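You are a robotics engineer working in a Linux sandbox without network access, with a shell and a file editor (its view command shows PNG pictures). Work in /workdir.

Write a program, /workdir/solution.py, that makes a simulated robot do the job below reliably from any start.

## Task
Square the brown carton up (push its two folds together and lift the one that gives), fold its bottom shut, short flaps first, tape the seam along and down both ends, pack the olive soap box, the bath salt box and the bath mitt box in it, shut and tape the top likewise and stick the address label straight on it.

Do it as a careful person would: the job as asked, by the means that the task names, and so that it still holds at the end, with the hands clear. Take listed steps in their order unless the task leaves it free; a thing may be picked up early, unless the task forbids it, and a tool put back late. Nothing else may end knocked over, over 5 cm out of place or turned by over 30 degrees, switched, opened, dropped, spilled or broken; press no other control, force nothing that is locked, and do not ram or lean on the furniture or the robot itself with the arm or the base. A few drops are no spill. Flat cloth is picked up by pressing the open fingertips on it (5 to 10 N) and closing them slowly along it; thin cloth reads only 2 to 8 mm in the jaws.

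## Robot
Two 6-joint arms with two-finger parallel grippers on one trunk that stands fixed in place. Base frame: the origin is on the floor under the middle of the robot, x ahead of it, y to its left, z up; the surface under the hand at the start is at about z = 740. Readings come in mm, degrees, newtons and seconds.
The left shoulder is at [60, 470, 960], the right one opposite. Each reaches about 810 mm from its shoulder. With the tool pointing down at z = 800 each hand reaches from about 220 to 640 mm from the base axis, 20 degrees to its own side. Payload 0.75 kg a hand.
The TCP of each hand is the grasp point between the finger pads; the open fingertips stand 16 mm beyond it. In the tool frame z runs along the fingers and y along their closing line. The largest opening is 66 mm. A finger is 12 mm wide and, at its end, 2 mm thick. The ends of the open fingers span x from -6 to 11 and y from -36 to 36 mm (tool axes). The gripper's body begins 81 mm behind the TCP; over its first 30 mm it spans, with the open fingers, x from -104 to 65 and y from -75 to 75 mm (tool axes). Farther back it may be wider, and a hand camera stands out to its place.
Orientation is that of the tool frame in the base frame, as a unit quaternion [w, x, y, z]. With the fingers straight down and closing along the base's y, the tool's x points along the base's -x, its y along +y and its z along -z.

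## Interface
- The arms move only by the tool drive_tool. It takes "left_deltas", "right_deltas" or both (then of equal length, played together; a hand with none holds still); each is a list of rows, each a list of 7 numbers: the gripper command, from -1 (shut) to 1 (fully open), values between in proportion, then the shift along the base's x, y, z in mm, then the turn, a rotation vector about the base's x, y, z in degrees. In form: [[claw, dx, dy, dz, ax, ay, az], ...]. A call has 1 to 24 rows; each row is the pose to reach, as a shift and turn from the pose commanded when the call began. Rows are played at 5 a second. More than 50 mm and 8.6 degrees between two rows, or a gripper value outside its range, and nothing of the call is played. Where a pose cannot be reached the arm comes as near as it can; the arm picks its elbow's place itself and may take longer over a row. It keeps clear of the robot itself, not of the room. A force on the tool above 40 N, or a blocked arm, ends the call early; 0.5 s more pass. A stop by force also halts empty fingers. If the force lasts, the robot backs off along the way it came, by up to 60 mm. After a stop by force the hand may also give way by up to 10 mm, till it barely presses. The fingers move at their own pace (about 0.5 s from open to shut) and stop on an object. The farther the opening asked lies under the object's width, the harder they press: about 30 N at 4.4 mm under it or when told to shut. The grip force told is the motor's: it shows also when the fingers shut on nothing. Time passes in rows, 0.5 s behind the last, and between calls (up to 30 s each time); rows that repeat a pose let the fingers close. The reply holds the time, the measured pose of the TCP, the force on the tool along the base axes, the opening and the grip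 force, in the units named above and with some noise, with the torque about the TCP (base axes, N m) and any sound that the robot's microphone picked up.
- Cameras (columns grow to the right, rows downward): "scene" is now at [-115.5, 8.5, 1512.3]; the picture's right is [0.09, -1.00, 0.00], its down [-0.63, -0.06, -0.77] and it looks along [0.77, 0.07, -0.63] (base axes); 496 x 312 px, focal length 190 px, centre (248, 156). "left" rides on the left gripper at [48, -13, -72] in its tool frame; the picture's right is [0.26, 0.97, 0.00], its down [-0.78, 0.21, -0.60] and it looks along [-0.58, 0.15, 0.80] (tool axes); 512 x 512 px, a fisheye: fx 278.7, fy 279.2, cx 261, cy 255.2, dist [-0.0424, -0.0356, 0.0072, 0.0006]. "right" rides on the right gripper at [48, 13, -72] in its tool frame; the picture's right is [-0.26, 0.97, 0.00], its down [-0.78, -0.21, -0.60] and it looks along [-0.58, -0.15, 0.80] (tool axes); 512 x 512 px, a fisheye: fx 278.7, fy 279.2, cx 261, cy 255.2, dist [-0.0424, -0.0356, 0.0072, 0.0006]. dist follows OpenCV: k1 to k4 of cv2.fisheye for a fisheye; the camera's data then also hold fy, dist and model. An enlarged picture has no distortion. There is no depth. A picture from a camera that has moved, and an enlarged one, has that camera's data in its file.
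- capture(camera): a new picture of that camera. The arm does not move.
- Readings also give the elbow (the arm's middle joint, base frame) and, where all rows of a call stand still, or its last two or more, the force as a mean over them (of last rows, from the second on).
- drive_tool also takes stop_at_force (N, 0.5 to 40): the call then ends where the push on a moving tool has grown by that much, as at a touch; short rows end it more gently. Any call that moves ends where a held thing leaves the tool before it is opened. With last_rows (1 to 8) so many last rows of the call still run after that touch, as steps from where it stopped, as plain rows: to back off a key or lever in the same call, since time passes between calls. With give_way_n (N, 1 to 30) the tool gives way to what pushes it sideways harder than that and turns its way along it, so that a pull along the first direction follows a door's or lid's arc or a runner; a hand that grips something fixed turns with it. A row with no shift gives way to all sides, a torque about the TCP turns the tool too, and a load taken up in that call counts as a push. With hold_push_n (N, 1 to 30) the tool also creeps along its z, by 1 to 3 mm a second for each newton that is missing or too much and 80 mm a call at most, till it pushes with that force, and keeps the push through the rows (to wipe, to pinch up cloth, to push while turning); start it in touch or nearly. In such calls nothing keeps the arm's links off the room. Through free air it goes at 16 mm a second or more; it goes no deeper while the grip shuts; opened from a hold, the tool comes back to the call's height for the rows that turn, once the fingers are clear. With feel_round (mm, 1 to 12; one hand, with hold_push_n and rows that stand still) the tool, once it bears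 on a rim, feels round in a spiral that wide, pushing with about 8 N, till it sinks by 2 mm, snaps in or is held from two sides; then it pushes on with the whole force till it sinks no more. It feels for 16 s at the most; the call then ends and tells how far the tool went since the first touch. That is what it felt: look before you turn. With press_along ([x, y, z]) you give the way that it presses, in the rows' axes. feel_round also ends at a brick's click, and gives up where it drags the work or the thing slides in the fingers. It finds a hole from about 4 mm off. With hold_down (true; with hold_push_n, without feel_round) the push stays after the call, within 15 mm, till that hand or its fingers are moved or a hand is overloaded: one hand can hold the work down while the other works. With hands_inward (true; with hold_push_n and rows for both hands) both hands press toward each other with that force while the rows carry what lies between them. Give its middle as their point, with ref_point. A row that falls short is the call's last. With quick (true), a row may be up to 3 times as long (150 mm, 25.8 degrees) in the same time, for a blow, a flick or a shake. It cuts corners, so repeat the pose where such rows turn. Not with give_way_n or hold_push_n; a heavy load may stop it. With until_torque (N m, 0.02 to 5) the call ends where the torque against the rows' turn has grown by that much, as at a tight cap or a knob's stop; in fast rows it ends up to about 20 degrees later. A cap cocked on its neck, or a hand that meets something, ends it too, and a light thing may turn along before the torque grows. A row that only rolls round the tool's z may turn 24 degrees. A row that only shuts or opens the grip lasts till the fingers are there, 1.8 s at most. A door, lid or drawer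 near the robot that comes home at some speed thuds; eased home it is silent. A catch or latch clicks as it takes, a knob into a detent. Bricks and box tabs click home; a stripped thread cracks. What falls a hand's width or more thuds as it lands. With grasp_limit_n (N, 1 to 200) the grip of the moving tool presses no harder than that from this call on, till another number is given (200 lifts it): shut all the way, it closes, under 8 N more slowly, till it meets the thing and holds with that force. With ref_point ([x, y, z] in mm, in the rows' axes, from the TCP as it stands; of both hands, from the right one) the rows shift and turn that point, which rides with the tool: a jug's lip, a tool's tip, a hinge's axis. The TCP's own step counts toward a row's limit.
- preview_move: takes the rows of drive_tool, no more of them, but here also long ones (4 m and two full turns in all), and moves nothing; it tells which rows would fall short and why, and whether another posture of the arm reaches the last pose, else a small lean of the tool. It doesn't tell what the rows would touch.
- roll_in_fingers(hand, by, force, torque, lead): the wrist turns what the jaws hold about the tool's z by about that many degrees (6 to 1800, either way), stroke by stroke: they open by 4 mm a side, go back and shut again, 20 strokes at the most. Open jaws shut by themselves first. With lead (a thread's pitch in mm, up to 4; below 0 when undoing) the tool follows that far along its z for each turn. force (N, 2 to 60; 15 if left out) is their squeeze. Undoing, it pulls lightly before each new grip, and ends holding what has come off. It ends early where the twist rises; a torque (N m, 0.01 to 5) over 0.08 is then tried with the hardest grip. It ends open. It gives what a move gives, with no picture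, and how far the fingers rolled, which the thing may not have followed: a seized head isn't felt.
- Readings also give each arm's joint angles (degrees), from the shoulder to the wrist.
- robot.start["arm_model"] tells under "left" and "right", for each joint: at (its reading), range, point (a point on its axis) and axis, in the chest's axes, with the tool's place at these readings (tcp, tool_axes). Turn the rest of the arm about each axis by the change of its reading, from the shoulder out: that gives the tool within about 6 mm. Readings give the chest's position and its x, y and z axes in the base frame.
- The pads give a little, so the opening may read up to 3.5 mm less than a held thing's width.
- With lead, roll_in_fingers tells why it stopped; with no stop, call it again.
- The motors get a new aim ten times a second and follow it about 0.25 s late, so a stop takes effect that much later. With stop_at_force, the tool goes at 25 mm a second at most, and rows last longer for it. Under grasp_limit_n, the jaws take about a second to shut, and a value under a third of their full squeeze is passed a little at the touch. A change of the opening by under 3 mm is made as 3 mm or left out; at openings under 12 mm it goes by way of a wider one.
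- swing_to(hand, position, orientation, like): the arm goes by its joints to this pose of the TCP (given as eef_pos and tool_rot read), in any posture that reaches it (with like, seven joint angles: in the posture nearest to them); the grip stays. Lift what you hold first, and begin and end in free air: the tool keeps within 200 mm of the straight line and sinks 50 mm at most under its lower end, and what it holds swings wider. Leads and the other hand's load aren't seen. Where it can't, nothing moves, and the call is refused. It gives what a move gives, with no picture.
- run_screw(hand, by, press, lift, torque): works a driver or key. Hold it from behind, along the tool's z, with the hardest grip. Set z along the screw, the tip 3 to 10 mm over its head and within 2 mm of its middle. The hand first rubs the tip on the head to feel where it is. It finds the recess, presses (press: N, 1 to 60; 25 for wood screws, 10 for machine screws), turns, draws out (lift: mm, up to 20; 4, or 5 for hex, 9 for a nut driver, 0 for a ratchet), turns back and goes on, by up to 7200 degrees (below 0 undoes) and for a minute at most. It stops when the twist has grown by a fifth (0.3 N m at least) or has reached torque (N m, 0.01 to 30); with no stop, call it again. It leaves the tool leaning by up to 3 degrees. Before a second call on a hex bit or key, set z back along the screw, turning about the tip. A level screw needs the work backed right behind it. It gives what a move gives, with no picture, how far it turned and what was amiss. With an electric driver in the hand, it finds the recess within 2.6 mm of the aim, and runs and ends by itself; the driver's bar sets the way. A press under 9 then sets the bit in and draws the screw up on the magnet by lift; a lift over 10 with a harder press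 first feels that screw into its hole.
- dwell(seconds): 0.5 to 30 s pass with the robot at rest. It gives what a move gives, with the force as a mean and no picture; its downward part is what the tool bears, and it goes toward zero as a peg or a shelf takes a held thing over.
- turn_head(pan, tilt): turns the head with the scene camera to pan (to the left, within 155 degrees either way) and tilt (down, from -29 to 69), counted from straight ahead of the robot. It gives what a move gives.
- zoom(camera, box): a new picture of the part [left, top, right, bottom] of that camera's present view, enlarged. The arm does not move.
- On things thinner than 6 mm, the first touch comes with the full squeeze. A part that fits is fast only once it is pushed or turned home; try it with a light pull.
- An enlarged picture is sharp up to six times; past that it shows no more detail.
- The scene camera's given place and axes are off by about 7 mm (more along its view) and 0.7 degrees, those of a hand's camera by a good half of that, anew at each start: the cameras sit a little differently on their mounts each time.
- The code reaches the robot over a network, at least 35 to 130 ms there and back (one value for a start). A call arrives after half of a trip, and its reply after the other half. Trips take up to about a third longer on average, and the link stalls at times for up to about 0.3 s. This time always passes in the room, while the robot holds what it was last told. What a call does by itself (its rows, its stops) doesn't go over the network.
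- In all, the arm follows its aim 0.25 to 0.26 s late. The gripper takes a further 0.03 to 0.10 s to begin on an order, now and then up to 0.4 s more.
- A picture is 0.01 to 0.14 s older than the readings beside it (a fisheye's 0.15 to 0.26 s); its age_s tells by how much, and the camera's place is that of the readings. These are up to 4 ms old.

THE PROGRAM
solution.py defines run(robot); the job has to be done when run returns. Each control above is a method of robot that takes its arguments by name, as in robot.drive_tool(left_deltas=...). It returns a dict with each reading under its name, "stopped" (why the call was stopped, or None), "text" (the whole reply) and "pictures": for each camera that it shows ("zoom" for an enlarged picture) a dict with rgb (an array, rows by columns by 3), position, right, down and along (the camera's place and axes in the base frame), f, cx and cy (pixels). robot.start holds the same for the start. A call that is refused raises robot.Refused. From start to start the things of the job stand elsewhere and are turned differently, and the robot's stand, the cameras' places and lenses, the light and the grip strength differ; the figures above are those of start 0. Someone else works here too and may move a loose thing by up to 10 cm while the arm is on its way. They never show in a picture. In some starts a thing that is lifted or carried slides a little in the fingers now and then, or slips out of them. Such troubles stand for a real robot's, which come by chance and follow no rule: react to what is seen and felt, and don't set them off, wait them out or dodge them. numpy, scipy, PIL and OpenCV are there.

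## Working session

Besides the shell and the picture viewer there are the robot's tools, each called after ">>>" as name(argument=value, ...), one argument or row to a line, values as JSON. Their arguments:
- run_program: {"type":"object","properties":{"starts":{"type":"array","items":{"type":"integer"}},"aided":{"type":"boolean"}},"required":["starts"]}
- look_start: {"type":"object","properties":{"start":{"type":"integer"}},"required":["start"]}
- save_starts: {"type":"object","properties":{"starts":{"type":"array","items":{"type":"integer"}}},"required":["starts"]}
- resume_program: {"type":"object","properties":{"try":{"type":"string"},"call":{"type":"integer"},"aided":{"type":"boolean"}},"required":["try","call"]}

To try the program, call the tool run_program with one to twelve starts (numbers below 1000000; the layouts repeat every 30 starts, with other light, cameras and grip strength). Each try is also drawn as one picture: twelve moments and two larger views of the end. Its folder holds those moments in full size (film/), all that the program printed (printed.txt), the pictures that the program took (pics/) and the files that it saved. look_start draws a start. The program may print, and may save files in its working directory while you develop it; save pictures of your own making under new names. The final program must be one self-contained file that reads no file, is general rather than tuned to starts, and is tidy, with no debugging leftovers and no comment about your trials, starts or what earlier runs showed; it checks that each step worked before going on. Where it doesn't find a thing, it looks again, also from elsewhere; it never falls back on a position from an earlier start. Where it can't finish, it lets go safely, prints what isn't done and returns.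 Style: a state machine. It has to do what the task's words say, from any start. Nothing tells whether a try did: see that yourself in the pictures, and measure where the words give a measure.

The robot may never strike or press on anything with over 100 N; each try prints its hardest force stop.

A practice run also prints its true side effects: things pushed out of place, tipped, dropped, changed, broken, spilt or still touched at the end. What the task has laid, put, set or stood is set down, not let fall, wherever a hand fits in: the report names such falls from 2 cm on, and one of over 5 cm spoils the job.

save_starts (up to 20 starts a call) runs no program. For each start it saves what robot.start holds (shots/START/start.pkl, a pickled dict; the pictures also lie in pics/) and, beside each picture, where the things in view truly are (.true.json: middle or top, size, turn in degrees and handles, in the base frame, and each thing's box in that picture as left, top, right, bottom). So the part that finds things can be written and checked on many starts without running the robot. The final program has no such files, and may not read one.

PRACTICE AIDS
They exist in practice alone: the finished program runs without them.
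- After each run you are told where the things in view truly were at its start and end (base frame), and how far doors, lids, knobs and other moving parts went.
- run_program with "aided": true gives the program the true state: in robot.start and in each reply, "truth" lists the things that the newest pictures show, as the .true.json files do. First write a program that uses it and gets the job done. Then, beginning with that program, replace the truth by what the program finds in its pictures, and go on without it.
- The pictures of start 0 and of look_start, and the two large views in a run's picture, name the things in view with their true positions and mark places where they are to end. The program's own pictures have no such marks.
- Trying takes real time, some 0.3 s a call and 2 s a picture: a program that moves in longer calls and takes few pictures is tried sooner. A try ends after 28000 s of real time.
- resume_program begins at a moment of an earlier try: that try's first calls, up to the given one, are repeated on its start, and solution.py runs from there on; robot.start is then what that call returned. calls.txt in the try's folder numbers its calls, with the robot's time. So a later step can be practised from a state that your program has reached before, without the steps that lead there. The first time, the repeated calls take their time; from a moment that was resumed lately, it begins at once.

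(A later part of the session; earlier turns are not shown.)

```bash
cd /workdir; cat src/b_model.py
```

```text
# ---------------------------------------------------------------- the things

LENGTH, WIDTH, HEIGHT, FLAP, CARD = 200.0, 140.0, 96.0, 70.0, 3.5
SEAM = LENGTH + 2 * CARD
FRONT, RIGHT_WALL, BACK, LEFT_WALL = range(4)
BOTTOM, TOP = -1, 1
BACK_BOTTOM = (BACK, BOTTOM)
WORK_HEADING = 150.0


@dataclass
class Carton:
    """Origin: middle of the front wall's inner face. Axes: along it, bottom to top, and inward."""
    origin: np.ndarray
    axes: np.ndarray
    shear: float = 2.0
    flaps: dict = field(default_factory=lambda: {(w, e): 0.0 for w in range(4) for e in (BOTTOM, TOP)})

    def point(self, u, v, w):
        return self.origin + self.axes @ vec(u, v, w)

    @property
    def middle(self):
        return self.point(WIDTH / 2 * cos(self.shear), 0, WIDTH / 2 * sin(self.shear))

    @property
    def lying(self):
        return abs(self.axes[2, 2]) > 0.5

    def wall_frame(self, wall):
        """Middle of a wall's inner face, the vector along it and its outward normal."""
        long, short = self.axes @ vec(LENGTH, 0, 0), self.axes @ vec(cos(self.shear), 0, sin(self.shear)) * WIDTH
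        along, across = ((long, -short), (short, long), (-long, short), (-short, -long))[wall]
        return self.middle + across / 2, along, np.cross(self.axes[:, 1], unit(along))

    def flap_frame(self, flap):
        """Middle of a flap's hinge, the vector along it, the way to its free edge and its outward normal."""
        middle, along, normal = self.wall_frame(flap[0])
        axial, angle = flap[1] * self.axes[:, 1], self.flaps[flap]
        facing = normal * cos(angle) + axial * sin(angle)
        hinge = middle + axial * (HEIGHT / 2 - flap[0] % 2 * CARD) + CARD / 2 * (normal - facing)
        return hinge, along, axial * cos(angle) - normal * sin(angle), facing

    def panels(self):
        """Corners of the inner faces of all walls and flaps, and their outward normals."""
        short = WIDTH * vec(cos(self.shear), 0, sin(self.shear))
        starts = np.array([-LENGTH / 2 * EX, LENGTH / 2 * EX, LENGTH / 2 * EX + short, short - LENGTH / 2 * EX])
        ends = starts[[1, 2, 3, 0]]
        outward = (ends - starts)[:, ::-1] * (1, 0, -1) / vec(LENGTH, WIDTH, LENGTH, WIDTH)[:, None]
        half = (HEIGHT / 2 - vec(0, CARD, 0, CARD))[:, None] * EY
        faces, normals = [[starts - half, ends - half, ends + half, starts + half]], [outward]
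        for end in (BOTTOM, TOP):
            angles = np.radians([[self.flaps[wall, end]] for wall in range(4)])
            normals.append(outward * np.cos(angles) + end * EY * np.sin(angles))
            out = FLAP * (end * EY * np.cos(angles) - outward * np.sin(angles))
            hinge = end * half + CARD / 2 * (outward - normals[-1])
            faces.append([starts + hinge, ends + hinge, ends + hinge + out, starts + hinge + out])
        return self.origin + np.hstack(faces).swapaxes(0, 1) @ self.axes.T, np.vstack(normals) @ self.axes.T

    def with_flaps(self, angles):
        return replace(self, flaps={**self.flaps, **angles})

    def moved(self, spot, angle):
        """The same carton, slid to spot and turned by angle."""
        spin = turn(EZ, angle)
        return replace(self, origin=np.append(spot[:2], self.middle[2]) + spin @ (self.origin - self.middle), axes=spin @ self.axes)

    def is_near(self, other, distance, angle):
        return norm(self.middle - other.middle) < distance and norm(turn_between(self.axes, other.axes)) < angle

    def standing(self, spot, direction, bottom_up):
        u, v = -heading(direction), -EZ if bottom_up else EZ
        moved = replace(self, origin=np.zeros(3), axes=np.column_stack([u, v, np.cross(u, v)]))
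        height = HEIGHT / 2 + (FLAP + 1 if bottom_up else CARD / 2)
        return replace(moved, origin=vec(spot[0], spot[1], TABLE + height) - moved.middle)


@dataclass(frozen=True)
class BoxKind:
    """Its length, thickness and height; its place along the carton; the hand's tilts that fit in there."""
    name: str
    colour: str
    size: tuple
    slot: float
    tilts: tuple


BOARD = (180, 220, 8)
BOX_FACES = np.array([(1, 3, 7, 5), (0, 1, 3, 2), (4, 5, 7, 6), (0, 1, 5, 4), (2, 3, 7, 6)])
BOXES = (BoxKind("olive soap box", "green", (85, 36, 56), -2, ((3, 0), (6, 3), (8, 6))),
         BoxKind("bath salt box", "pink", (70, 42, 66), 48, ((3, 10), (5, 15), (8, 20))),
         BoxKind("bath mitt box", "blue", (100, 30, 62), -50, ((3, -10), (3, -5), (3, 0), (8, 0))))


@dataclass
class Box:
    kind: BoxKind
    top: np.ndarray
    yaw: float

    @property
    def corners(self):
        signs = np.array([(i, j, k) for i in (-0.5, 0.5) for j in (-0.5, 0.5) for k in (-1, 0)])
        return self.top + signs * self.kind.size @ turn(EZ, self.yaw).T


LABEL_LENGTH, LABEL_WIDTH, LABEL_PINCH, FEEDER_Z = 90.0, 60.0, 13.0, TABLE + 75


@dataclass
class Label:
    """Along points from the end that is pinched to the other one."""
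    middle: np.ndarray
    along: np.ndarray

    @property
    def corners(self):
        across = np.cross(EZ, self.along)
        return np.array([self.middle + (i * LABEL_LENGTH * self.along + j * LABEL_WIDTH * across) / 2
                         for i, j in ((-1, -1), (1, -1), (1, 1), (-1, 1))])

    def pinched(self, grasp):
        pitch, aside, roll = grasp
        rot = tool(bearing(self.along), 90 - pitch, roll)
        return tip_at(self.middle - (LABEL_LENGTH / 2 - LABEL_PINCH) * self.along, turn(rot[:, 1] * np.sign(rot[2, 1]), aside) @ rot)


GUN_WEIGHT, ROLLER_RADIUS, GUN_TILT, GUN_LYING_Z = 5.0, 12.5, 30.0, TABLE + 29
ROLLER, GUN_MASS_CENTRE, GUN_GRASP = vec(137, -51, 0), vec(15, -5, 0), vec(-54, -18, -21)
GUN_NOSE, ROLL, ROLL_RADIUS = vec(144, -58, -29), vec(35, 8, 0), 52.5


def cylinder(middle, radius, half_length):
    return np.array([middle + radius * heading(a) + end * half_length * EZ for a in range(0, 360, 18) for end in (-1, 1)])


HANDLE_SHAPE = np.array([(x + math.copysign(dx, x + 94), -18 + y * dy, z * dz) for x in (-152, -28) for y in (-1, 1) for z in (-1, 1)
                         for dx, dy, dz in ((3, 8, 12), (0, 11, 12), (0, 8, 15))])
HUB_SHAPE, ROLL_SHAPE = cylinder(ROLL + 25 * EZ, 37, 0.5), cylinder(ROLL, ROLL_RADIUS, 24)


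@dataclass
class Gun:
    """Axes: from handle to nose, from roller to blade, and upward as it lies. Once held, also the tool's pose in these."""
    origin: np.ndarray
    axes: np.ndarray
    hand_pos: np.ndarray = None
    hand_rot: np.ndarray = None

    def aim(self, roller, axes, force=(0, 0, 0), borne=1.0):
        """Aim that carries the gun with its roller at a point, where it exerts force."""
        lever = axes @ (ROLLER - self.hand_pos)
        load = wrench(borne * GUN_WEIGHT * EZ, axes @ (GUN_MASS_CENTRE - self.hand_pos)) + wrench(np.asarray(force, float), lever)
        return Aim(roller - lever, axes @ self.hand_rot, SHUT, load)

    def hanging(self, roller, run, lean, force=(0, 0, 0)):
        """The same with the nose down and the handle leaning ahead along run."""
        nose, up = -sin(lean) * run - cos(lean) * EZ, np.cross(EZ, run)
        return self.aim(roller, np.column_stack([nose, np.cross(up, nose), up]), force)

    def pose(self, pos, rot):
        """Origin and axes of the gun that a hand in this pose holds."""
        axes = rot @ self.hand_rot.T
        return pos - axes @ self.hand_pos, axes

    def pivoted(self, angle):
        """The same gun, turned in the jaws about their closing line."""
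        back = turn(EY, -angle)
        return replace(self, hand_rot=back @ self.hand_rot)

    def tipped(self, angle, height=0.0):
        """Aim with the gun tipped up on its nose, where it lies: so its weight does not twist it in the jaws."""
        axes = turn(EZ, -0.65 * angle) @ turn(self.axes @ heading(55), angle) @ self.axes
        nose = self.origin + self.axes @ GUN_NOSE + height * EZ
        return self.aim(nose + axes @ (ROLLER - GUN_NOSE), axes, (0, 0, 0 if height else -2))


def outline(middle, yaw, size):
    """Points round a level rectangle."""
    steps = np.linspace(-0.5, 0.5, 15)
    edges = np.array([point for end in (-0.5, 0.5) for step in steps for point in ((end, step), (step, end))])
    return middle + (edges * size[:2]) @ turn(EZ, yaw)[:, :2].T


@dataclass
class Lane:
    """The free part of the table: x of its front and back, the least x for pinning a flap, and what bounds it on either side."""
    front: float
    back: float
    pin: float
    gun: Gun
    boxes: list

    @property
    def gun_side(self):
        return (self.gun.origin + self.gun.axes @ ROLL)[1] + ROLL_RADIUS

    @property
    def box_side(self):
        return min(box.corners[:, 1].min() for box in self.boxes)

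    @property
    def board(self):
        """Points round the board that the boxes stand on."""
        return outline(np.mean([box.top for box in self.boxes], axis=0), self.boxes[0].yaw, BOARD)

    @property
    def nearest(self):
        """Least x of a lying carton's middle that leaves room for a hand in front of it."""
        return max(self.front + 142, self.pin + 114)

    def room(self, aims):
        """How near to the boxes and the tape gun a hand's body comes at these aims."""
        points = np.vstack([aim.pos + HAND_CORNERS @ aim.rot.T for aim in aims])
        gaps = [np.abs((points - box.top) @ turn(EZ, box.yaw)) - vec(*box.kind.size[:2], 0) / 2 for box in self.boxes]
        for gap, box in zip(gaps, self.boxes):
            gap[:, 2] = points[:, 2] - box.top[2]
        local = (points - self.gun.origin) @ self.gun.axes
        gaps += [np.abs(local - (-94, -18, 0)) - (59, 11, 15),
                 np.column_stack([np.hypot(*(local - ROLL)[:, :2].T) - ROLL_RADIUS, local[:, 2] - 29])]
        return min(gap.max(axis=1).min() for gap in gaps)

    def flat_place(self, carton):
        """Where the flat carton lies free, with room for a finger beside its right fold; None if it does so now."""
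        gun = self.gun
        roll = gun.origin + (ROLL + ROLL_RADIUS * np.array([heading(a) for a in range(0, 360, 10)])) @ gun.axes.T
        handle = outline(gun.origin + gun.axes @ vec(-94, -18, 0), bearing(gun.axes[:, 0]), (118, 22))
        things = np.vstack([self.board, roll, handle])

        def cost(place):
            x, y, yaw = place
            local = (things - (x, y, 0)) @ turn(EZ, yaw)
            beyond = np.abs(local[:, :2] - (WIDTH / 2, 0)) - ((LENGTH + WIDTH) / 2, HEIGHT / 2 + FLAP)
            finger = np.hypot(local[:, 0] - LENGTH / 2 - WIDTH - 18, local[:, 1] + 34).min()
            far = x + HEIGHT / 2 + FLAP + max(-100 * cos(yaw), 240 * cos(yaw))
            lacking = vec(14 - beyond.max(axis=1).min(), 42 - finger, far + 8 - self.back, self.nearest - x - 60 * cos(yaw))
            return np.sum(np.maximum(lacking, 0) ** 2 * (1, 1, 6, 1)) + ((x - self.nearest) / 4) ** 2 + ((yaw + 90) / 1.5) ** 2 + ((y - 40) / 25) ** 2

        x, y, yaw = min(itertools.product(range(410, 496, 6), range(-60, 280, 6), (-98, -94, -90, -86, -82)), key=cost)
        if cost((*carton.origin[:2], bearing(carton.axes[:, 0]))) > cost((x, y, yaw)) + 45:
            return Carton(vec(x, y, TABLE + CARD), turn(EZ, yaw))

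    def squaring_place(self):
        low, high = self.gun_side + 205, self.box_side - 215
        x = min(self.nearest, self.back - 124)
        return vec(x, np.clip(0, low, high) if low < high else (low + high) / 2, TABLE + CARD)

    def standing_place(self, wish, leftmost):
        """A spot for the standing carton and the heading of its seam."""
        x = max(360, self.front + 86)
        y = max(min(wish - (x - 360) / 2, leftmost), self.gun.origin[1] + 192)
        return vec(x, y, TABLE), WORK_HEADING + 0.06 * max(y, 0)

    def taping_place(self):
        return self.standing_place(-5, self.box_side - 220)

    def turning_places(self):
        spot, _ = self.taping_place()
        changes = sorted(itertools.product((0, 15, 30, -15), (0, -12, 12, -24, 24, -36), (0, 9, -9, 18)), key=norm)
        return [(vec(max(spot[0], 385) + dx, spot[1] + dy, TABLE), 162.0 + angle) for dx, dy, angle in changes]

    def packing_place(self):
        return self.standing_place(25, self.board[:, 1].min() - 122)
```

```bash
cd /workdir; sed -n 1,520p src/c_job.py
```

```text
# ---------------------------------------------------------------- the job

PARKED = {LEFT: vec(250, 650, 1100), RIGHT: vec(250, -650, 1100)}
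# Fingertips, azimuth, tilt and roll of the right hand and the way that its wrist is bent; the left one mirrors them.
SHOWN_POSES = (((390, -260, 940), (70, 30, -10), 1), ((330, -120, 870), (110, 35, 100), 1), ((340, 30, 870), (130, 35, 100), 1),
               ((410, -20, 940), (80, 55, 100), 1), ((340, 20, 870), (130, 45, 180), 1), ((420, -210, 870), (120, 35, -170), 1),
               ((390, -170, 880), (50, 60, 10), 1), ((360, -240, 940), (80, 45, -100), 1), ((420, -250, 940), (60, 60, 180), -1),
               ((420, -150, 870), (120, 20, 160), -1))
TASKS = ("square the carton up", "fold the bottom shut", "tape the bottom", *(f"pack the {kind.name}" for kind in BOXES),
         "fold the top shut", "tape the top", "stick the label on")
END_NAMES = {BOTTOM: "bottom", TOP: "top"}
MOST_TRIES = {"slide_flat": 9, "raise_flap": 8, "fold_short_flaps": 6, "take_gun": 7, "place_carton": 6, "recover": 8, "review_squaring": 8, "review_flaps": 6, "give_up": 1}
SPRING_BACK, OVER_SQUARE, LEAST_SQUARE, LEAST_FOLD = 54.0, 138.0, 80.0, 35.0
CREASE_TORQUE, PIN_FORCE = 240.0, 18.0
TAPE_END, TAPE_PRESS, ROLLER_DRIFT = 55.0, 8.0, 4.0
# The wrist gives under the gun and lets the roller swing toward the far flap, so the gun is banked against that.
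GUN_BANK, BANK_CHANGES = {BOTTOM: 1.5, TOP: 3.0}, (0.0, 2.5, -2.5, 0.0)
SQUEEZE, SQUEEZE_OFFSET = 6.5, 29.0
GRIP_DEPTH, BOX_SQUEEZE, BOX_WEIGHT = 13.0, 12.0, 1.5
PICK_TILTS = [(3, 0), (12, 0), (20, 0), (10, 8), (20, 8), (30, 0), (30, 8), (10, 16), (20, 16), (30, 16), (40, 8), (20, 24), (35, 24)]
LABEL_PITCHES, LABEL_ASIDES = (33, 42, 25, 50, 58), (18, 10, 25, 5, 0, 32)
CARRY_TILTS = [(3, 0), (8, 5), (12, 10), (16, 15), (20, 20), (26, 25)]


def choose(arm, routes, beside=None, easy=EASY_BEND, flex_sign=1):
    """The first route that the arm follows with ease, or else the one that stretches it least."""
    best, most = None, LEAST_BEND
    for route in routes:
        bend = arm.least_bend(route, flex_sign, beside)
        if bend >= easy:
            return route
        if bend > most:
            best, most = route, bend
    if best is None:
        raise Trouble(f"the work is out of the {arm.side} arm's reach")
    return best


def is_parked(arm):
    return norm(arm.aim.pos - PARKED[arm.side]) < 30


def crease_force(bend, radius):
    return CREASE_TORQUE / radius * float(np.clip(bend / SPRING_BACK, 0, 1))


def pitched(direction, pitch, bank, away):
    """Fingers down, their tips swung by pitch along direction and by bank to the side that lies toward away."""
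    return turn(direction, bank * np.sign(np.cross(EZ, direction) @ away)) @ tool(bearing(direction), pitch)


def between(start, end, share, height=0.0):
    """Turn and new middle of a carton on its way from start to end."""
    return (turn_by(share * turn_between(start.axes, end.axes)),
            start.middle + share * (end.middle - start.middle) + height * EZ)


class Job:
    """The state machine: each state is a method that does one step, checks it and names the next."""

    def __init__(self, robot):
        self.rig = Rig(robot)
        self.left, self.right = self.rig.arms
        self.eye = Eye(self.rig)
        self.carton = self.lane = self.gun = self.held = self.way_back = self.label_grasp = self.label_sign = None
        self.end = BOTTOM
        self.to_do, self.doubtful = list(TASKS), []
        self.roller_trim = np.zeros(3)
        self.tries = Counter()
        self.state = self.review = "calibrate"

    def step(self):
        state = self.state
        self.tries[state, len(self.to_do)] += 1
        try:
            if self.attempt > MOST_TRIES.get(state, 4):
                self.state = "give_up"
            else:
                self.state = getattr(self, state)()
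        except (Trouble, self.rig.robot.Refused) as trouble:
            print(f"{state.replace('_', ' ')}: {trouble}")
            self.state = None if state == "give_up" else "recover"

    @property
    def attempt(self):
        return self.tries[self.state, len(self.to_do)]

    @property
    def boxes_left(self):
        return [kind for kind in BOXES if f"pack the {kind.name}" in self.to_do]

    def tick(self, task):
        if task in self.to_do:
            self.to_do.remove(task)

    # ------------------------------------------------------------ when something goes wrong

    def let_go(self):
        """Put down what is held, and take both hands out of the way."""
        rig, (held, arms) = self.rig, self.held or (None, ())
        if held == "gun" and self.right.width > 10:
            self.roller_trim = np.zeros(3)
            rig.go(self.right, Aim(self.right.pos + 15 * EZ, load=NO_LOAD), Aim(self.right.pos + 90 * EZ), step=12)
            rig.go(self.right, self.gun_ready(), step=20)
            self.lay_gun_down()
        elif held == "label":
            rig.grip(self.right, jaws(10))
        elif held == "box" and self.left.width > 10:
            rig.go(self.left, Aim(np.append(self.left.pos[:2], max(self.left.pos[2], self.way_back[0].pos[2]))), *self.way_back, step=14)
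            rig.grip(self.left, OPEN, grasp_limit_n=200)
        elif held == "carton":
            if len(arms) > 1 or arms[0].width > 0.8:
                rig.lower(arms, min(arm.tip[2] for arm in arms) - TABLE - 25, step=6)
            rig.move({arm: Aim(grip=jaws(arm.width + 20), load=NO_LOAD) for arm in arms}, pause=4)
        self.held = None
        rig.move({arm: Aim(load=NO_LOAD) for arm in rig.arms}, grasp_limit_n=200)
        for arm in rig.arms:
            if not is_parked(arm):
                for up in (970 - arm.tip[2], 60, 0):
                    with suppress(Trouble):
                        self.withdraw(arm, 60, max(up, 0))
                        break
        self.park(*rig.arms)

    def recover(self):
        self.let_go()
        return self.review

    def give_up(self):
        print("Not done: " + ", ".join(self.doubtful + self.to_do))
        self.let_go()

    def lying_guesses(self):
        lying = replace(self.carton, origin=(TABLE + CARD) * EZ, axes=turn(EZ, -90))
        return [replace(lying, shear=shear).moved(self.carton.middle, 0) for shear in (2, 38, 90)]

    def review_squaring(self):
        """Go on from how the carton lies or stands."""
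        standing = replace(self.carton, shear=90).standing(self.carton.middle, WORK_HEADING, bottom_up=True)
        self.carton = self.eye.likeliest([*self.lying_guesses(), standing])
        self.carton = self.eye.carton(self.carton, BACK_BOTTOM)
        if self.carton.shear < 10:
            return "slide_flat"
        return "place_carton" if not self.carton.lying else "stand_up" if self.carton.shear > LEAST_SQUARE else "make_room"

    def review_flaps(self):
        """Go on from how far the flaps are folded."""
        near, far = (self.flap_toward(side * self.seam[2]) for side in (-1, 1))
        raised = -40.0 * (far == BACK_BOTTOM)
        guesses = [self.carton.with_flaps({**dict.fromkeys(self.short_flaps, short), near: near_angle, far: far_angle})
                   for short, near_angle, far_angle in ((0, 0, raised), (65, 0, raised), (87, 50, raised), (87, 50, 50), (90, 90, 90))]
        self.carton = self.eye.likeliest(guesses + self.lying_guesses() * (self.end == BOTTOM), near, far)
        if self.carton.lying:
            self.review = "review_squaring"
            return self.review
        if self.carton.flaps[far] > LEAST_FOLD:
            return "take_gun"
        return "fold_near_flap" if self.carton.flaps[near] > LEAST_FOLD else "place_carton"

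    def review_taping(self):
        """Go on from where the carton stands, be its flaps down or sprung up."""
        self.carton = self.eye.likeliest([self.carton.with_flaps(dict.fromkeys(self.long_flaps, angle)) for angle in (50.0, 90.0)])
        return "take_gun"

    def review_turn(self):
        """Go on from which end of the carton is up."""
        spot, direction = self.carton.middle, bearing(self.seam[1])
        self.carton = self.eye.likeliest([self.carton.standing(spot, direction, bottom_up) for bottom_up in (True, False)])
        self.end = TOP if self.carton.axes[2, 1] > 0 else BOTTOM
        return "place_carton" if self.end == TOP else "turn_over"

    def review_packing(self):
        """Go on from which boxes are in the carton."""
        self.carton = self.eye.likeliest([self.carton])
        for kind in self.boxes_left:
            if self.eye.shows_inside(self.carton, kind):
                self.tick(f"pack the {kind.name}")
        return "place_carton"

    # ------------------------------------------------------------ moves that several states use

    def park(self, *arms):
        for arm in arms:
            if not is_parked(arm):
                self.rig.swing(arm, Aim(PARKED[arm.side], tool(0, 0), load=NO_LOAD))

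    def hover(self, arm, aim, height=110.0):
        """Swing in above aim, as high as the arm reaches."""
        options = [replace(aim, pos=aim.pos + EZ * height * share) for share in (1, 0.8, 0.6, 0.4, 0.2)]
        self.rig.swing(arm, max(options, key=lambda above: min(arm.least_bend([above, aim]), EASY_BEND)))

    def arrive(self, arm, aim, height=110.0):
        self.hover(arm, aim, height)
        self.rig.go(arm, aim)

    def withdraw(self, arm, back, up):
        """Draw the hand back along its fingers and up, less far up where the arm would be stretched."""
        rig = self.rig
        away = arm.aim.pos - back * arm.aim.rot[:, 2]
        homeward = unit((arm.shoulder - away) * (1, 1, 0))
        rig.go(arm, *choose(arm, ([Aim(arm.aim.pos - 25 * arm.aim.rot[:, 2] + 8 * EZ, load=NO_LOAD), Aim(away + up * EZ + inward * homeward)]
                                  for inward in (0, 15, 30, 45)), flex_sign=1 if arm.planned[4] > 0 else -1), step=14)

    def touch_down(self, arm, point, rot, table=False):
        """Lower the shut fingertips onto a level face at point; returns the height that they read there."""
        self.rig.go(arm, tip_at(point + 9 * EZ, rot), tip_at(point + 5 * EZ, rot))
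        if not self.rig.lower([arm], 21):
            raise Trouble("the fingers found no surface")
        if table and abs(arm.tip[2] - TABLE) < 7:
            self.eye.note_touch(arm, TABLE + 0.5)
        return arm.tip[2]

    def stand_back(self, expected, *flaps):
        """Take the hands out of the view, and see how the carton has come to stand."""
        self.carton = expected
        self.park(*self.rig.arms)
        self.carton = self.eye.carton(expected, *flaps)

    def confirm_carton(self):
        """Look once more with the hands poised: someone may have moved the carton meanwhile."""
        seen, _ = self.eye.nearest(self.carton)
        if not seen.is_near(self.carton, 12, 6):
            self.carton = seen
            raise Trouble("the carton is not where it was")

    # ------------------------------------------------------------ squaring up

    def calibrate(self):
        """Each hand shows its open fingers to the head camera in several postures."""
        self.park(self.left, self.right)
        self.eye.face(0)
        for arm in self.rig.arms:
            for point, (azimuth, tilt, roll), flex_sign in SHOWN_POSES:
                self.rig.swing(arm, tip_at(vec(*point) * (1, arm.sign, 1), tool(arm.sign * azimuth, tilt, arm.sign * roll)), flex_sign)
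                self.eye.sight_hand(arm)
            self.park(arm)
        if min(self.eye.calibrate()) < 10:
            raise Trouble("the fingers are not plain to see")
        return "survey"

    def survey(self):
        self.review = "survey"
        self.lane = self.eye.lane(self.left.nearest_press(tool(0, 44, 90), PIN_FORCE))
        self.carton = self.eye.flat_carton()
        self.review = "review_squaring"
        return "slide_flat"

    def slide_flat(self):
        """Draw the flat carton to where both hands can work on it."""
        rig, carton, goal = self.rig, self.carton, self.lane.flat_place(self.carton)
        if goal is None or self.attempt % 4 == 0:
            return "raise_flap"
        routes = {}
        for arm, along in ((self.left, -35), (self.right, 175)):
            spot = carton.point(along, 0, 8)
            path = [middle + spin @ (spot - carton.middle)
                    for spin, middle in (between(carton, goal, share) for share in np.linspace(0, 1, 6))]
            toward = bearing(path[3] - arm.shoulder)
            routes[arm] = choose(arm, ([tip_at(p, tool(toward, tilt, 90), grip=SHUT) for p in path]
                                        for tilt in (12, 22, 32, 40, 46)))
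        for arm, route in routes.items():
            self.arrive(arm, replace(route[0], pos=route[0].pos + 20 * EZ))
            self.confirm_carton()
            drop = self.touch_down(arm, route[0].pos + TIP * route[0].rot[:, 2], route[0].rot) - TABLE - 11.5
            pull = 3 * unit(route[-1].pos - route[0].pos)
            routes[arm] = [replace(aim, pos=aim.pos + drop * EZ, load=wrench(min(i, 1) * pull - 7 * EZ))
                           for i, aim in enumerate(route)]
        rig.move(routes, step=8, pause=2)
        rig.relax(*rig.arms)
        rig.move({arm: Aim(arm.pos + 70 * EZ) for arm in rig.arms})
        self.stand_back(replace(goal, flaps=carton.flaps))
        return "slide_flat"

    def bend_flap(self, goal, push, ajar):
        """Hold the flat carton down and bend its upper bottom flap up: by its edge, or from below if it is ajar."""
        rig, left, right, carton = self.rig, self.left, self.right, self.carton
        _, v, _ = carton.axes.T
        hold, = choose(right, ([tip_at(spot, tool(bearing(spot - right.shoulder) + 25, tilt), grip=SHUT)]
                               for spot in (carton.point(along, 5, 20) for along in (80, 110, 140))
                               for tilt in (35, 42, 48, 54)))
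        self.arrive(right, hold)
        self.confirm_carton()
        self.touch_down(right, hold.pos + TIP * hold.rot[:, 2] - 11.5 * EZ, hold.rot)
        rig.press(right, -23 * EZ)

        hinge = carton.point(60, -HEIGHT / 2, 0)
        beside = hinge - (FLAP + 14) * v - CARD * EZ
        rot = choose(left, ([tip_at(point, tool(bearing(v) + aside, tilt, roll)) for point in (beside, beside + 90 * EZ, hinge + FLAP * EZ)]
                            for roll in (90, -90) for aside in (0, -15, -30, -42, -54) for tilt in (44, 38, 32)))[0].rot

        def arc(angle, radius, inward=0.0, onward=0.0):
            out, on = sin(angle) * EZ - cos(angle) * v, sin(angle) * v + cos(angle) * EZ
            return tip_at(hinge + 5.6 * EZ + radius * out, rot, onward * on - inward * out)

        self.arrive(left, tip_at(beside + 18 * EZ, rot, grip=SHUT))
        if ajar:
            rig.go(left, arc(8, FLAP + 12), arc(12, FLAP - 8), step=5)
        else:
            hinge[2] = self.touch_down(left, beside + 1.4 * EZ, rot, table=True) - 1.4
            rig.go(left, tip_at(hinge - (FLAP + 12) * v + 8 * EZ, rot), step=4)
            rig.settle(left, tolerance=1.5)
            rig.go(left, tip_at(hinge - (FLAP - 6) * v + 8 * EZ, rot), tip_at(hinge - (FLAP - 6) * v + 8 * EZ, rot, 3 * v),
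                   tip_at(hinge - (FLAP - 6) * v + 3.6 * EZ, rot, 3 * v), step=3)
            hinge += v * ((left.tip - hinge) @ v + FLAP - 1)
        rig.go(left, *(arc(a, FLAP - 5, 4, min(push, a / 4)) for a in (6, 15, 25, 35, 45, 60, 75, goal)[2 * ajar:]), step=4)
        rig.go(left, *(arc(a, FLAP - 9) for a in (75, 60, 45, 30)), step=7)
        rig.go(left, arc(25, FLAP + 16))
        rig.relax(right)
        rig.move({right: Aim(right.aim.pos + 90 * EZ), left: Aim(left.aim.pos + 60 * EZ)})
        self.stand_back(carton.with_flaps({BACK_BOTTOM: -41.0}), BACK_BOTTOM)

    def raise_flap(self):
        """Bare the lower bottom flap, by which the carton can then be pinned."""
        if self.eye.is_raised(self.carton, BACK_BOTTOM):
            return "open_carton" if self.carton.flaps[BACK_BOTTOM] < -LEAST_FOLD else "raise_flap_further"
        self.bend_flap(90, 4, ajar=False)
        return "raise_flap"

    def raise_flap_further(self):
        self.bend_flap(102, 7, ajar=True)
        return "open_carton"

    def shear(self, goal, hold=0):
        """Pin the front flap, push the right fold toward the left one and lift it, till the walls stand at goal."""
        rig, left, right, carton = self.rig, self.left, self.right, self.carton
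        u, v, _ = carton.axes.T
        flat = carton.shear < 10
        spot = carton.point(62 if flat else 5, -HEIGHT / 2 - FLAP + 10, 1.4)

        def pinning(rot):
            upright = turn(np.cross(EZ, v), 7) @ rot
            return [tip_at(spot - 24 * v + 90 * EZ, rot), tip_at(spot - 24 * v + 22 * EZ, rot, grip=SHUT), tip_at(spot, rot, -PIN_FORCE * EZ),
                    tip_at(spot + 5 * EZ, rot, grip=jaws(12)), tip_at(spot + 5 * EZ - 16 * v, upright),
                    tip_at(spot + 22 * EZ - 24 * v, upright), tip_at(spot + 232 * EZ - 34 * v, upright)]

        def overhang(rot):
            """How far the hand reaches over the fingertips, where the raised flap has to pass."""
            return max(((HAND_CORNERS - TIP * EZ) @ rot.T @ v).max(), -18) * flat

        rots = [tool(bearing(v) + aside, tilt, roll) for roll in (90, -90) for aside in (0, -12, -22, -32, -42, -52, -60) for tilt in (47, 44, 41, 38)]
        before = choose(left, map(pinning, sorted(rots, key=overhang)), easy=48 if flat else EASY_BEND)[1]
        print("  pin", round(spot[0]), round(overhang(before.rot)))
        self.arrive(left, before)
        self.confirm_carton()
        spot[2] = self.touch_down(left, spot, before.rot)
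        rig.press(left, -PIN_FORCE * EZ)

        hinge = carton.point(LENGTH / 2, -34 if flat else -20, 0)

        def arc(angle, radius, inward=0.0, onward=0.0):
            out, on = cos(angle) * u + sin(angle) * EZ, cos(angle) * EZ - sin(angle) * u
            toward = np.interp(angle, (10, 90), (bearing(-u), bearing(hinge - right.shoulder) + 15))
            rot = tool(toward, np.interp(angle, (2, 12, 60, 140), (7, 18, 35, 55) if flat else (42, 42, 42, 55)), 90)
            return tip_at(hinge + radius * out, rot, onward * on - inward * out, SHUT)

        push = 7 + 2 * self.attempt

        def lift(angle):
            if not flat:
                return arc(angle - np.interp(angle, (50, 80), (5, 2)), WIDTH - 12, np.interp(angle, (25, 70), (2, 0)), 3)
            radius, inward, onward = (np.interp(angle, (25, 70), ends) for ends in ((WIDTH, WIDTH - 12), (push, 0), (2, 3)))
            return arc(angle - np.interp(angle, (0, 60), (0, 2)), radius, inward, onward)

        def braced(route, pin=left.aim.load):
            return {right: route, left: [Aim(load=pin + wrench(0.4 * flat * max(-aim.load[:3] @ u - 3, 0) * u)) for aim in route]}

        if flat:
            start = arc(0, WIDTH + 13)
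            self.arrive(right, replace(start, pos=start.pos + 10 * EZ))
            hinge[2] = self.touch_down(right, hinge + (WIDTH + 13) * u - CARD * EZ, start.rot, table=True) + CARD
            rig.go(right, arc(0.4, WIDTH + 12), step=4)
            rig.settle(right)
            rig.go(right, arc(0.4, WIDTH), arc(0.4, WIDTH, 6), step=4)
            hinge += u * np.clip((right.tip - hinge) @ u - WIDTH - 2, -10, 10)
            rig.move(braced([arc(0.4, WIDTH, push), lift(5), lift(10)]), step=4)
        else:
            self.arrive(right, arc(carton.shear - 12, WIDTH + 24 if carton.shear < 60 else WIDTH - 12))
            rig.go(right, arc(carton.shear - 11, WIDTH - 12), step=8)
        rig.move(braced([lift(a) for a in np.linspace(max(carton.shear, 10), goal, 12)[1:]]), step=7, pause=2)
        if hold:
            rig.wait(hold)
        note(self, "pushed")
        rest = goal - SPRING_BACK
        rig.go(right, *(arc(a, WIDTH - 10) for a in np.linspace(goal, rest - 14, 6)[1:]), arc(rest - 14, WIDTH + 25), step=14)
        rig.relax(left)
        *_, loosened, drawn, clear, high = pinning(before.rot)
        rig.go(left, loosened, pause=2)
        rig.go(left, drawn, clear, step=8)
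        rig.move({right: Aim(right.aim.pos + 70 * EZ), left: high})
        if flat:
            self.eye.calibrate()
        self.stand_back(replace(carton, shear=rest), BACK_BOTTOM)

    def open_carton(self):
        self.shear(98)
        if self.carton.shear < 20:
            raise Trouble("the carton has stayed flat")
        return "make_room"

    def carry_by_flap(self, flap, goal, lift):
        """Take the carton by a long flap and set it down as goal."""
        rig, left, carton = self.rig, self.left, self.carton
        hinge, along, out, normal = carton.flap_frame(flap)
        u = unit(along) * np.sign(along @ (hinge - left.shoulder))
        hinge = hinge + u * ((carton.middle - hinge) @ u)

        def route(splay, aside):
            rot = tool_along(-out * cos(splay) + u * sin(splay), normal)
            point = hinge + 45 * out - aside * u

            def carried(share, height):
                spin, middle = between(carton, goal, share, height)
                return Aim(middle + spin @ (point - carton.middle), spin @ rot, SHUT)

            return [Aim(point - 55 * rot[:, 2], rot, jaws(46), NO_LOAD), Aim(point),
                    *(carried(share, lift) for share in np.linspace(0, 1, 7)), carried(1, min(lift, 8)), carried(1, -2)]

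        before, grasp, *carried = choose(left, (route(splay, aside) for aside in (0, 25, 50)
                                                         for splay in (15, 8, 25, 0, 35)))
        self.arrive(left, before, 70)
        self.confirm_carton()
        rig.go(left, grasp, step=14)
        rig.grip(left, SHUT)
        if not 0.8 < left.width < 8:
            raise Trouble("the flap is not between the fingers")
        self.held = "carton", [left]
        rig.go(left, *carried[:-2], step=18, swivel=5)
        note(self, "carried")
        rig.go(left, *carried[-2:], step=6)
        rig.grip(left, jaws(30))
        self.held = None
        rig.shift(left, -55 * left.aim.rot[:, 2], step=14)

    def make_room(self):
        goal = replace(self.carton, origin=self.lane.squaring_place(), axes=turn(EZ, -90))
        if self.carton.is_near(goal, 15 * self.attempt, 5 * self.attempt):
            return "square"
        self.carry_by_flap(BACK_BOTTOM, goal, 25)
        self.rig.shift(self.left, 40 * EZ)
        self.stand_back(goal)
        return "make_room"

    def square(self):
        self.shear(OVER_SQUARE, hold=28)
        return "stand_up" if self.carton.shear > LEAST_SQUARE else "make_room"

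    def stand_up(self):
        self.tick("square the carton up")
        goal = self.carton.standing(*self.lane.taping_place(), bottom_up=True)
        self.carry_by_flap(BACK_BOTTOM, goal, 70)
        self.stand_back(goal, BACK_BOTTOM)
        return "place_carton"

    def place_carton(self):
        """Slide the standing carton by its far flap to where the next step is within reach."""
        packing = self.end == TOP and self.boxes_left
        self.review = "review_packing" if packing else "review_flaps"
        spot, direction = self.lane.packing_place() if self.end == TOP else self.lane.taping_place()
        _, run, across = self.seam
        goal = self.carton.moved(spot, wrap(direction - bearing(run), 180))
        if self.carton.is_near(goal, 10 + 4 * self.attempt, 4 + 2 * self.attempt):
            return "take_box" if packing else "fold_short_flaps"
        self.carry_by_flap(self.flap_toward(across), goal, 2)
        self.stand_back(goal)
        return "place_carton"

    # ------------------------------------------------------------ shutting

    def on_flap(self, flap, angle, radius, rot, push=1.0, shift=0.0):
        """Aim with the shut fingertips on a flap's outside, when it is folded by angle."""
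        bent = self.carton.with_flaps({flap: angle})
        hinge, _, out, normal = bent.flap_frame(flap)
        force = push * crease_force(angle - self.carton.flaps[flap], radius)
        corner = 5 * abs(rot[:, 0] @ normal) + 2 * abs(rot[:, 1] @ normal)
        return tip_at(hinge + radius * out + (CARD + corner) * normal + shift, rot, -force * normal, SHUT)

    @property
    def seam(self):
        """Middle of the shut flaps' outside, the way that the tape runs, and the way across it to the far flap."""
        u = self.carton.axes[:, 0]
        run = u * np.sign(u @ heading(WORK_HEADING))
        return self.carton.middle + (HEIGHT + CARD) / 2 * EZ, run, np.cross(run, EZ)

    @property
    def long_flaps(self):
        return (FRONT, self.end), (BACK, self.end)

    @property
    def short_flaps(self):
        return (LEFT_WALL, self.end), (RIGHT_WALL, self.end)

    def flap_toward(self, direction):
        return max(((wall, self.end) for wall in range(4)), key=lambda flap: self.carton.wall_frame(flap[0])[2] @ direction)

    def short_fold(self, flap, goal, radii, leans, sideways, roll):
        inward = -self.carton.wall_frame(flap[0])[2]
        return [self.on_flap(flap, angle, np.interp(angle, (30, 80), radii),
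                             rolled(tool_leaning(inward, np.interp(angle, (-10, 35, 90), leans), sideways), roll))
                for angle in np.linspace(-16, goal, 12)]

    def fold_short_flaps(self):
        """Both at once, so that the pushes cancel."""
        rig, left, right = self.rig, self.left, self.right
        _, run, _ = self.seam
        pushes = (self.short_fold(self.flap_toward(-run), 108, (54, 31), leans, sideways, -90)
                  for sideways in range(0, -37, -3) for leans in ((42, 56, 60), (30, 50, 60), (22, 44, 56)))
        routes = {left: choose(left, (self.short_fold(self.flap_toward(run), 116, (54, 46), (32, 32, 22), sideways, roll)
                                      for roll in (180, 195, 210) for sideways in (0, -8, -16))),
                  right: choose(right, (route for route in pushes if self.lane.room(route) > 4), easy=52)}
        for arm, route in routes.items():
            self.hover(arm, route[0], 70)
        self.confirm_carton()
        rig.move({arm: route[0] for arm, route in routes.items()})
        rig.move({arm: route[1:6] for arm, route in routes.items()}, step=7)
        print("  short", right.lag @ run, -left.lag @ run)
        if (right.lag - left.lag) @ run > 35:
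            rig.move({arm: [route[0], Aim(route[0].pos + 50 * EZ)] for arm, route in routes.items()}, step=12)
            self.stand_back(self.carton)
```

```bash
cd /workdir; sed -n 520,820p src/c_job.py
```

```text
            self.stand_back(self.carton)
            return "spread_long_flaps"
        rig.move({arm: route[6:] for arm, route in routes.items()}, step=7)
        print("  shortz", right.lag[2], left.lag[2])
        note(self, "shorts")
        if right.lag[2] < -20:
            raise Trouble("a short flap has not come down")
        self.carton = self.eye.glimpse(self.carton.with_flaps(dict.fromkeys(self.short_flaps, 110.0)))
        return "hand_over"

    def spread_long_flaps(self):
        """A long flap that leans inward bars the short ones: bend both outward."""
        rig, (_, _, across) = self.rig, self.seam
        flaps = {self.left: self.flap_toward(across), self.right: self.flap_toward(-across)}

        def route(flap, lean, sideways):
            rest, inward = min(self.carton.flaps[flap], 0), -self.carton.wall_frame(flap[0])[2]
            rot = rolled(tool_leaning(inward, lean, sideways), -90)

            def beside(angle, push, height):
                hinge, _, out, _ = self.carton.with_flaps({flap: angle}).flap_frame(flap)
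                return tip_at(hinge + FLAP * out + (9 + lean / 3) * inward + height * EZ, rot, -push * inward, SHUT)

            return [beside(rest + 14, 0, 25), beside(rest + 14, 0, -14), beside(rest, 0, -14), beside(rest - 17, 3, -14),
                    beside(rest + 6, 0, -14), beside(rest + 6, 0, 45)]

        routes = {arm: choose(arm, (route(flap, lean, sideways) for lean in (15, 22, 29) for sideways in (0, 10, 20, -10))) for arm, flap in flaps.items()}
        for arm, aims in routes.items():
            self.arrive(arm, aims[0], 50)
        rig.settle(*rig.arms, tolerance=2)
        rig.move({arm: aims[1:4] for arm, aims in routes.items()}, step=5, pause=2)
        note(self, "spread")
        rig.move({arm: aims[4:] for arm, aims in routes.items()}, step=12)
        self.stand_back(self.carton.with_flaps({flap: min(self.carton.flaps[flap], -3.0) for flap in self.long_flaps}))
        return "place_carton"

    def hand_over(self):
        """The open left hand takes both short flaps over, with a finger on each."""
        rig, left, right = self.rig, self.left, self.right
        _, run, _ = self.seam
        near, far = self.flap_toward(run), self.flap_toward(-run)

        def holding(lean):
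            top, run, across = self.seam
            rot = rolled(tool_leaning(-run, lean, -4), 180)
            low = top + 36 * across - 5 * run - 19 * EZ
            return [tip_at(low + 23 * run + 70 * EZ, rot, grip=OPEN), tip_at(low + 23 * run + 4 * EZ, rot), tip_at(low, rot)]

        hold = choose(left, (holding(lean) for lean in (10, 13, 16, 19, 22, 26)), beside=(right, [right.aim]))
        rig.go(right, Aim(load=wrench(-8 * EZ)))
        rig.relax(left)
        note(self, "folded")
        rig.go(left, Aim(left.aim.pos + 55 * EZ + 10 * run), hold[0], step=14)
        before, self.carton = self.carton, self.eye.glimpse(self.carton.with_flaps({near: 68.0}))
        hold = [replace(aim, pos=aim.pos + self.carton.middle - before.middle) for aim in hold]
        rig.go(left, hold[0])
        rig.settle(left, tolerance=2)
        rig.go(left, *hold[1:], step=8)
        note(self, "over")
        rig.relax(right)
        self.withdraw(right, 70, 70)
        note(self, "held")
        self.carton = self.eye.glimpse(self.carton.with_flaps({near: 104.0, far: 96.0}))
        return "fold_near_flap"

    def fold_near_flap(self):
        """The right fingertips press on the flap's edge, which keeps the carton on its feet, and lead it round."""
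        rig, left, right = self.rig, self.left, self.right
        top, run, across = self.seam
        flap = self.flap_toward(-across)
        rest = self.carton.flaps[flap]
        outward = (4, 8, 0, 6)[(self.attempt - 1) % 4]

        def pose(angle, sideways, aside, clear=0.0):
            hinge, _, out, normal = self.carton.with_flaps({flap: angle}).flap_frame(flap)
            rot = rolled(tool_leaning(across, np.interp(angle, (0, 45, 80), (15, 25, 42)), sideways), -90)
            radius, squeeze = np.interp(angle, (45, 80), (FLAP + 1, 46)), np.interp(angle, (45, 70), (5, 0))
            point = hinge + (radius + clear) * out + np.interp(angle, (0, 45, 60), (outward, 4, 7)) * normal - aside * run
            force = -squeeze * out - crease_force(angle - rest, radius) * normal
            return tip_at(point, rot, force * (clear == 0), SHUT)

        fold = choose(right, ([pose(rest, sideways, aside, 16), pose(rest, sideways, aside, 0.1),
                               *(pose(angle, sideways, aside) for angle in np.linspace(rest, 89, 10))]
                              for aside in (55, 65, 75, 85) for sideways in (20, 28, 12, 36)), beside=(left, [left.aim]))
        self.arrive(right, fold[0], 60)
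        rig.settle(right)
        rig.go(right, *fold[1:3], step=5, pause=1)
        print("  edge", right.lag)
        if right.lag[2] > 5.5:
            rig.go(right, replace(fold[0], pos=np.append(right.pos[:2], fold[0].pos[2] + 10)), Aim(fold[0].pos + 40 * EZ), step=12)
            self.carton = self.eye.glimpse(self.carton)
            return "fold_near_flap"
        rig.go(right, *fold[3:7], step=5)
        print("  half", right.lag)
        if right.lag[2] < -10:
            rig.go(right, *fold[5:1:-1], fold[0], step=8)
            raise Trouble("the long flap is caught on a short one")
        rig.go(right, *fold[7:], step=5, pause=1)
        rig.press(right, -15 * EZ)
        print("  near", right.tip[2] - top[2])
        if abs(right.tip[2] - top[2] - 3) > 10:
            raise Trouble("the long flap has not come down")
        self.carton = self.carton.with_flaps({flap: 88.0, **dict.fromkeys(self.short_flaps, 90.0)})
        if not is_parked(left):
            self.withdraw(left, 80, 50)
            self.park(left)
        self.carton = self.eye.glimpse(self.carton, self.flap_toward(across))
        return "fold_far_flap"

    def fold_far_flap(self):
        """The right hand holds the carton by the shut flap while the left one pushes the last flap over."""
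        rig, left, right = self.rig, self.left, self.right
        _, run, across = self.seam
        flap = self.flap_toward(across)
        rest = self.carton.flaps[flap]

        def pose(angle, sideways, shift):
            rot = rolled(tool_leaning(-across, np.interp(angle, (-50, 30), (78, 45)), sideways), -90)
            return self.on_flap(flap, angle, np.interp(angle, (0, 60), (60, 52)), rot, shift=shift * run)

        fold = choose(left, ([pose(angle, sideways, shift) for angle in (rest - 18, *np.linspace(rest, 89, 12))]
                                      for shift in (-15, 10, 35) for sideways in (15, 25, 35)), beside=(right, [right.aim]))
        self.arrive(left, replace(fold[0], pos=fold[0].pos - 45 * fold[0].rot[:, 2]), 90)
        rig.go(left, fold[0])
        braced = [Aim(load=right.aim.load - wrench(0.5 * (aim.load[:3] @ across) * across)) for aim in fold]
        rig.move({left: fold[1:], right: braced[1:]}, step=6, pause=2)
        for force in (11, 15, 19):
            rig.go(left, tip_at(fold[-1].pos + TIP * fold[-1].rot[:, 2], fold[-1].rot, -force * EZ), pause=2)
            if left.lag[2] > -5:
                break
        note(self, "shut")
        rig.wait(8)
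        rig.relax(left, right)
        rig.move({arm: Aim(arm.aim.pos + 25 * EZ - 70 * arm.aim.rot[:, 2]) for arm in rig.arms}, step=14)
        self.stand_back(self.carton.with_flaps(dict.fromkeys(self.long_flaps, 50.0)), *self.long_flaps)
        if min(self.carton.flaps[flap] for flap in self.long_flaps) < LEAST_FOLD:
            raise Trouble("a long flap is not folded")
        return "take_gun"

    # ------------------------------------------------------------ taping

    def take_gun(self):
        rig, right = self.rig, self.right
        self.tick(f"fold the {END_NAMES[self.end]} shut")
        self.review = "review_taping"
        self.gun = gun = self.eye.gun()
        if norm(gun.origin - self.lane.gun.origin) > 40:
            self.lane.gun = gun
        self.roller_trim = np.zeros(3)
        grasp = tip_at(gun.origin + gun.axes @ GUN_GRASP, gun.axes @ tool(0, GUN_TILT, 180), grip=jaws(50))
        self.arrive(right, replace(grasp, pos=grasp.pos - 55 * grasp.rot[:, 2]), 70)
        rig.settle(right, tolerance=1.5)
        seen = self.eye.gun()
        if norm(seen.origin - gun.origin) > 12:
            raise Trouble("the tape gun is not where it was")
        rig.go(right, grasp, step=10)
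        rig.grip(right, SHUT)
        if not 16 < right.width < 26:
            raise Trouble("the tape gun's handle is not between the fingers")
        self.held = "gun", [right]
        gun.hand_pos, gun.hand_rot = gun.axes.T @ (right.pos - gun.origin), gun.axes.T @ right.rot
        rig.go(right, *(gun.tipped(angle) for angle in np.linspace(5, 65, 7)), step=14, swivel=5)
        rig.go(right, gun.tipped(65, 25), self.gun_lifted(), step=20)
        rig.go(right, self.gun_ready())
        self.check_gun()
        return "hold_flaps"

    def check_gun(self):
        note_gun(self)
        pivot = self.eye.gun_pivot(self.gun, self.right)
        print("  pivot", pivot)
        if abs(pivot) > 5:
            self.gun = self.gun.pivoted(pivot)
            raise Trouble("the tape gun has turned in the jaws")

    def gun_lifted(self):
        aim = self.gun.tipped(65, 110)
        homeward = unit((self.right.shoulder - aim.pos) * (1, 1, 0))
        return choose(self.right, ([replace(aim, pos=aim.pos + inward * homeward)] for inward in (0, 15, 30, 45)), easy=64)[0]

    def hold_flaps(self):
        """The left hand presses both long flaps flat, with a finger on each."""
        rig, left = self.rig, self.left
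        top, run, across = self.seam
        spot = top + 45 * run + 2 * across
        above, flat = choose(left, ([tip_at(spot + 75 * EZ, rot, grip=OPEN), tip_at(spot + 2 * EZ, rot, -12 * EZ)]
                                             for lean in (30, 24, 36) for roll in (0, 180)
                                             for rot in [rolled(tool_leaning(-run, lean, closing=across), roll)]))
        self.arrive(left, above, 50)
        rig.settle(left, tolerance=2)
        self.confirm_carton()
        rig.go(left, flat, step=9, pause=2)
        self.carton = self.eye.glimpse(self.carton.with_flaps(dict.fromkeys(self.long_flaps, 90.0)))
        return "tape_first_end"

    def roller_at(self, along, height, lean, onward=0.0, down=0.0):
        """Aim with the roller's axle along the seam from its first end and above it, pushing onward and down."""
        top, run, across = self.seam
        point = top + (along - SEAM / 2) * run + height * EZ - ROLLER_DRIFT * across
        aim = self.gun.hanging(point + self.roller_trim, run, lean, onward * run - down * EZ)
        bank = GUN_BANK[self.end] + BANK_CHANGES[self.tries["check_tape", len(self.to_do)]]
        return replace(aim, rot=turn(run, bank) @ aim.rot)

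    @property
    def roller_lag(self):
        (aimed, aimed_axes), (origin, axes) = (self.gun.pose(hand.pos, hand.rot) for hand in (self.right.aim, self.right))
        return aimed - origin + (aimed_axes - axes) @ ROLLER

    def gun_ready(self):
        return self.roller_at(-60, 25, 5)

    def stick_on_wall(self, along, heights, lean, push):
        """Roll a short way on an end wall, harder each time, till tape is heard to come off; returns that push."""
        rig, right, at = self.rig, self.right, self.roller_at
        for harder in np.sign(push) * vec(0, 2, 4):
            rips = rig.rips
            rig.go(right, at(along, heights[0], lean), at(along, heights[0], lean, push + harder), step=5, pause=2)
            rig.go(right, at(along, heights[1], lean, push + harder), step=3)
            if rig.rips > rips:
                return push + harder
            rig.go(right, *(at(along - 18 * np.sign(push), height, lean) for height in heights[::-1]), step=10)
        raise Trouble("the tape does not stick")

    def tape_first_end(self):
        """Press the tape on the end wall, roll it up the wall and lead it over the edge."""
        rig, right, at = self.rig, self.right, self.roller_at
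        wall, above = -ROLLER_RADIUS, ROLLER_RADIUS + 13
        rig.go(right, at(wall - 30, -TAPE_END, 3), step=12)
        rig.settle(right, tolerance=2)
        push = self.stick_on_wall(wall, (-TAPE_END, -24), 3, 6)
        rig.go(right, at(wall, -3, 3, push), step=3)
        landing = 16 + 4 * min(self.attempt, 3)
        rig.go(right, at(wall, 7, 3, 2), at(wall + 2, above, 0), at(landing, above, -3), step=5, pause=1)
        for _ in range(2):
            miss = self.roller_lag - self.roller_trim
            print("  miss", miss)
            if norm(miss) < 4:
                break
            self.roller_trim = np.clip(self.roller_trim + miss, -15, 15)
            rig.go(right, at(landing, above, -3), pause=1)
        rig.go(right, at(landing, ROLLER_RADIUS, -3), at(landing, ROLLER_RADIUS, -3, 1.5, TAPE_PRESS), step=4.5, pause=2)
        print("  landed", (self.roller_lag - self.roller_trim) @ self.seam[1], rig.rips)
        sunk = self.roller_lag[2] - self.roller_trim[2]
        print("  sunk", sunk)
        if sunk > 12:
            rig.go(right, at(wall - 30, 0, 0), step=10)
            raise Trouble("the roller has not come onto the flaps")
        self.roller_trim[2] = np.clip(-sunk, -8, 8)
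        rig.go(right, at(85, ROLLER_RADIUS, -8, 1, TAPE_PRESS), step=4.5)
        note_gun(self)
        return "tape_seam"

    def tape_seam(self):
        """The left hand makes way and the roller runs on. Under both loads the upturned carton would sway on its flaps."""
        rig, left, right, at = self.rig, self.left, self.right, self.roller_at
        top, run, across = self.seam
        rig.relax(left)
        rig.shift(left, 20 * EZ - 50 * left.aim.rot[:, 2], step=10)
        spot = top + 48 * across - 5 * run
        above, flat = choose(left, ([tip_at(spot + 25 * EZ, rot, grip=OPEN), tip_at(spot + 3 * EZ, rot, -12 * EZ)]
                                    for lean in (60, 55, 50) for sideways in (0, 10, 20)
                                    for rot in [rolled(tool_leaning(-across, lean, sideways), 90)]))
        rig.go(left, Aim(left.aim.pos + 60 * across + 20 * run), replace(above, pos=above.pos + 40 * across), above)
        rig.settle(left, tolerance=2)
        rig.go(right, at(SEAM - 40, ROLLER_RADIUS, -8, 1, TAPE_PRESS), step=4, pause=1)
        self.roller_trim += run * np.clip((self.roller_lag - self.roller_trim) @ run, -12, 12)
        rig.go(right, at(SEAM - 10, ROLLER_RADIUS, -8, 1, TAPE_PRESS), step=4, pause=1)
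        note_gun(self)
        rig.go(left, replace(flat, load=NO_LOAD), step=6)
        rig.move({left: flat, right: at(SEAM - 10, ROLLER_RADIUS + 2, -8)}, pause=2)
        self.roller_trim = np.zeros(3)
        self.carton = self.eye.glimpse(self.carton)
        return "tape_last_end"

    def tape_last_end(self):
        """Lead the tape over the edge and roll it down the end wall."""
        rig, right, at = self.rig, self.right, self.roller_at
        wall = SEAM + ROLLER_RADIUS + 6
        lean = max((67, 64, 61, 58), key=lambda lean: min(right.least_bend([at(wall + 18, -5, lean), at(wall + 18, -24, lean), at(wall, -52, lean, -7)]), 58))
        rig.go(right, at(wall, ROLLER_RADIUS + 2, -5), at(wall + 14, 8, 30), at(wall + 18, -5, lean), step=10, swivel=4)
        rig.go(right, at(wall + 18, -22, lean), step=4)
        push = self.stick_on_wall(wall, (-22, -40), lean, -7)
        rig.go(right, at(wall, -54, lean, push), step=2.5, pause=1)
        note_gun(self)
        return "cut_tape"

    def cut_tape(self):
        rig, right, at = self.rig, self.right, self.roller_at
        wall = SEAM + ROLLER_RADIUS
        rig.go(right, at(wall + 28, -TAPE_END - 5, 54), at(wall + 45, -TAPE_END, 30), at(wall + 50, 60, 0), step=10)
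        rig.go(right, at(SEAM - 60, 60, -20), self.gun_ready(), step=20)
        return "return_gun"

    def lay_gun_down(self):
        """Where it lay at first."""
        rig, right = self.rig, self.right
        self.gun = gun = replace(self.gun, origin=self.lane.gun.origin, axes=self.lane.gun.axes)
        rig.go(right, self.gun_lifted(), step=20)
        rig.go(right, gun.tipped(65, 25), gun.tipped(65), step=10)
        rig.go(right, *(gun.tipped(angle) for angle in np.linspace(60, 0, 7)), step=12, swivel=5)
        rig.relax(right)
```

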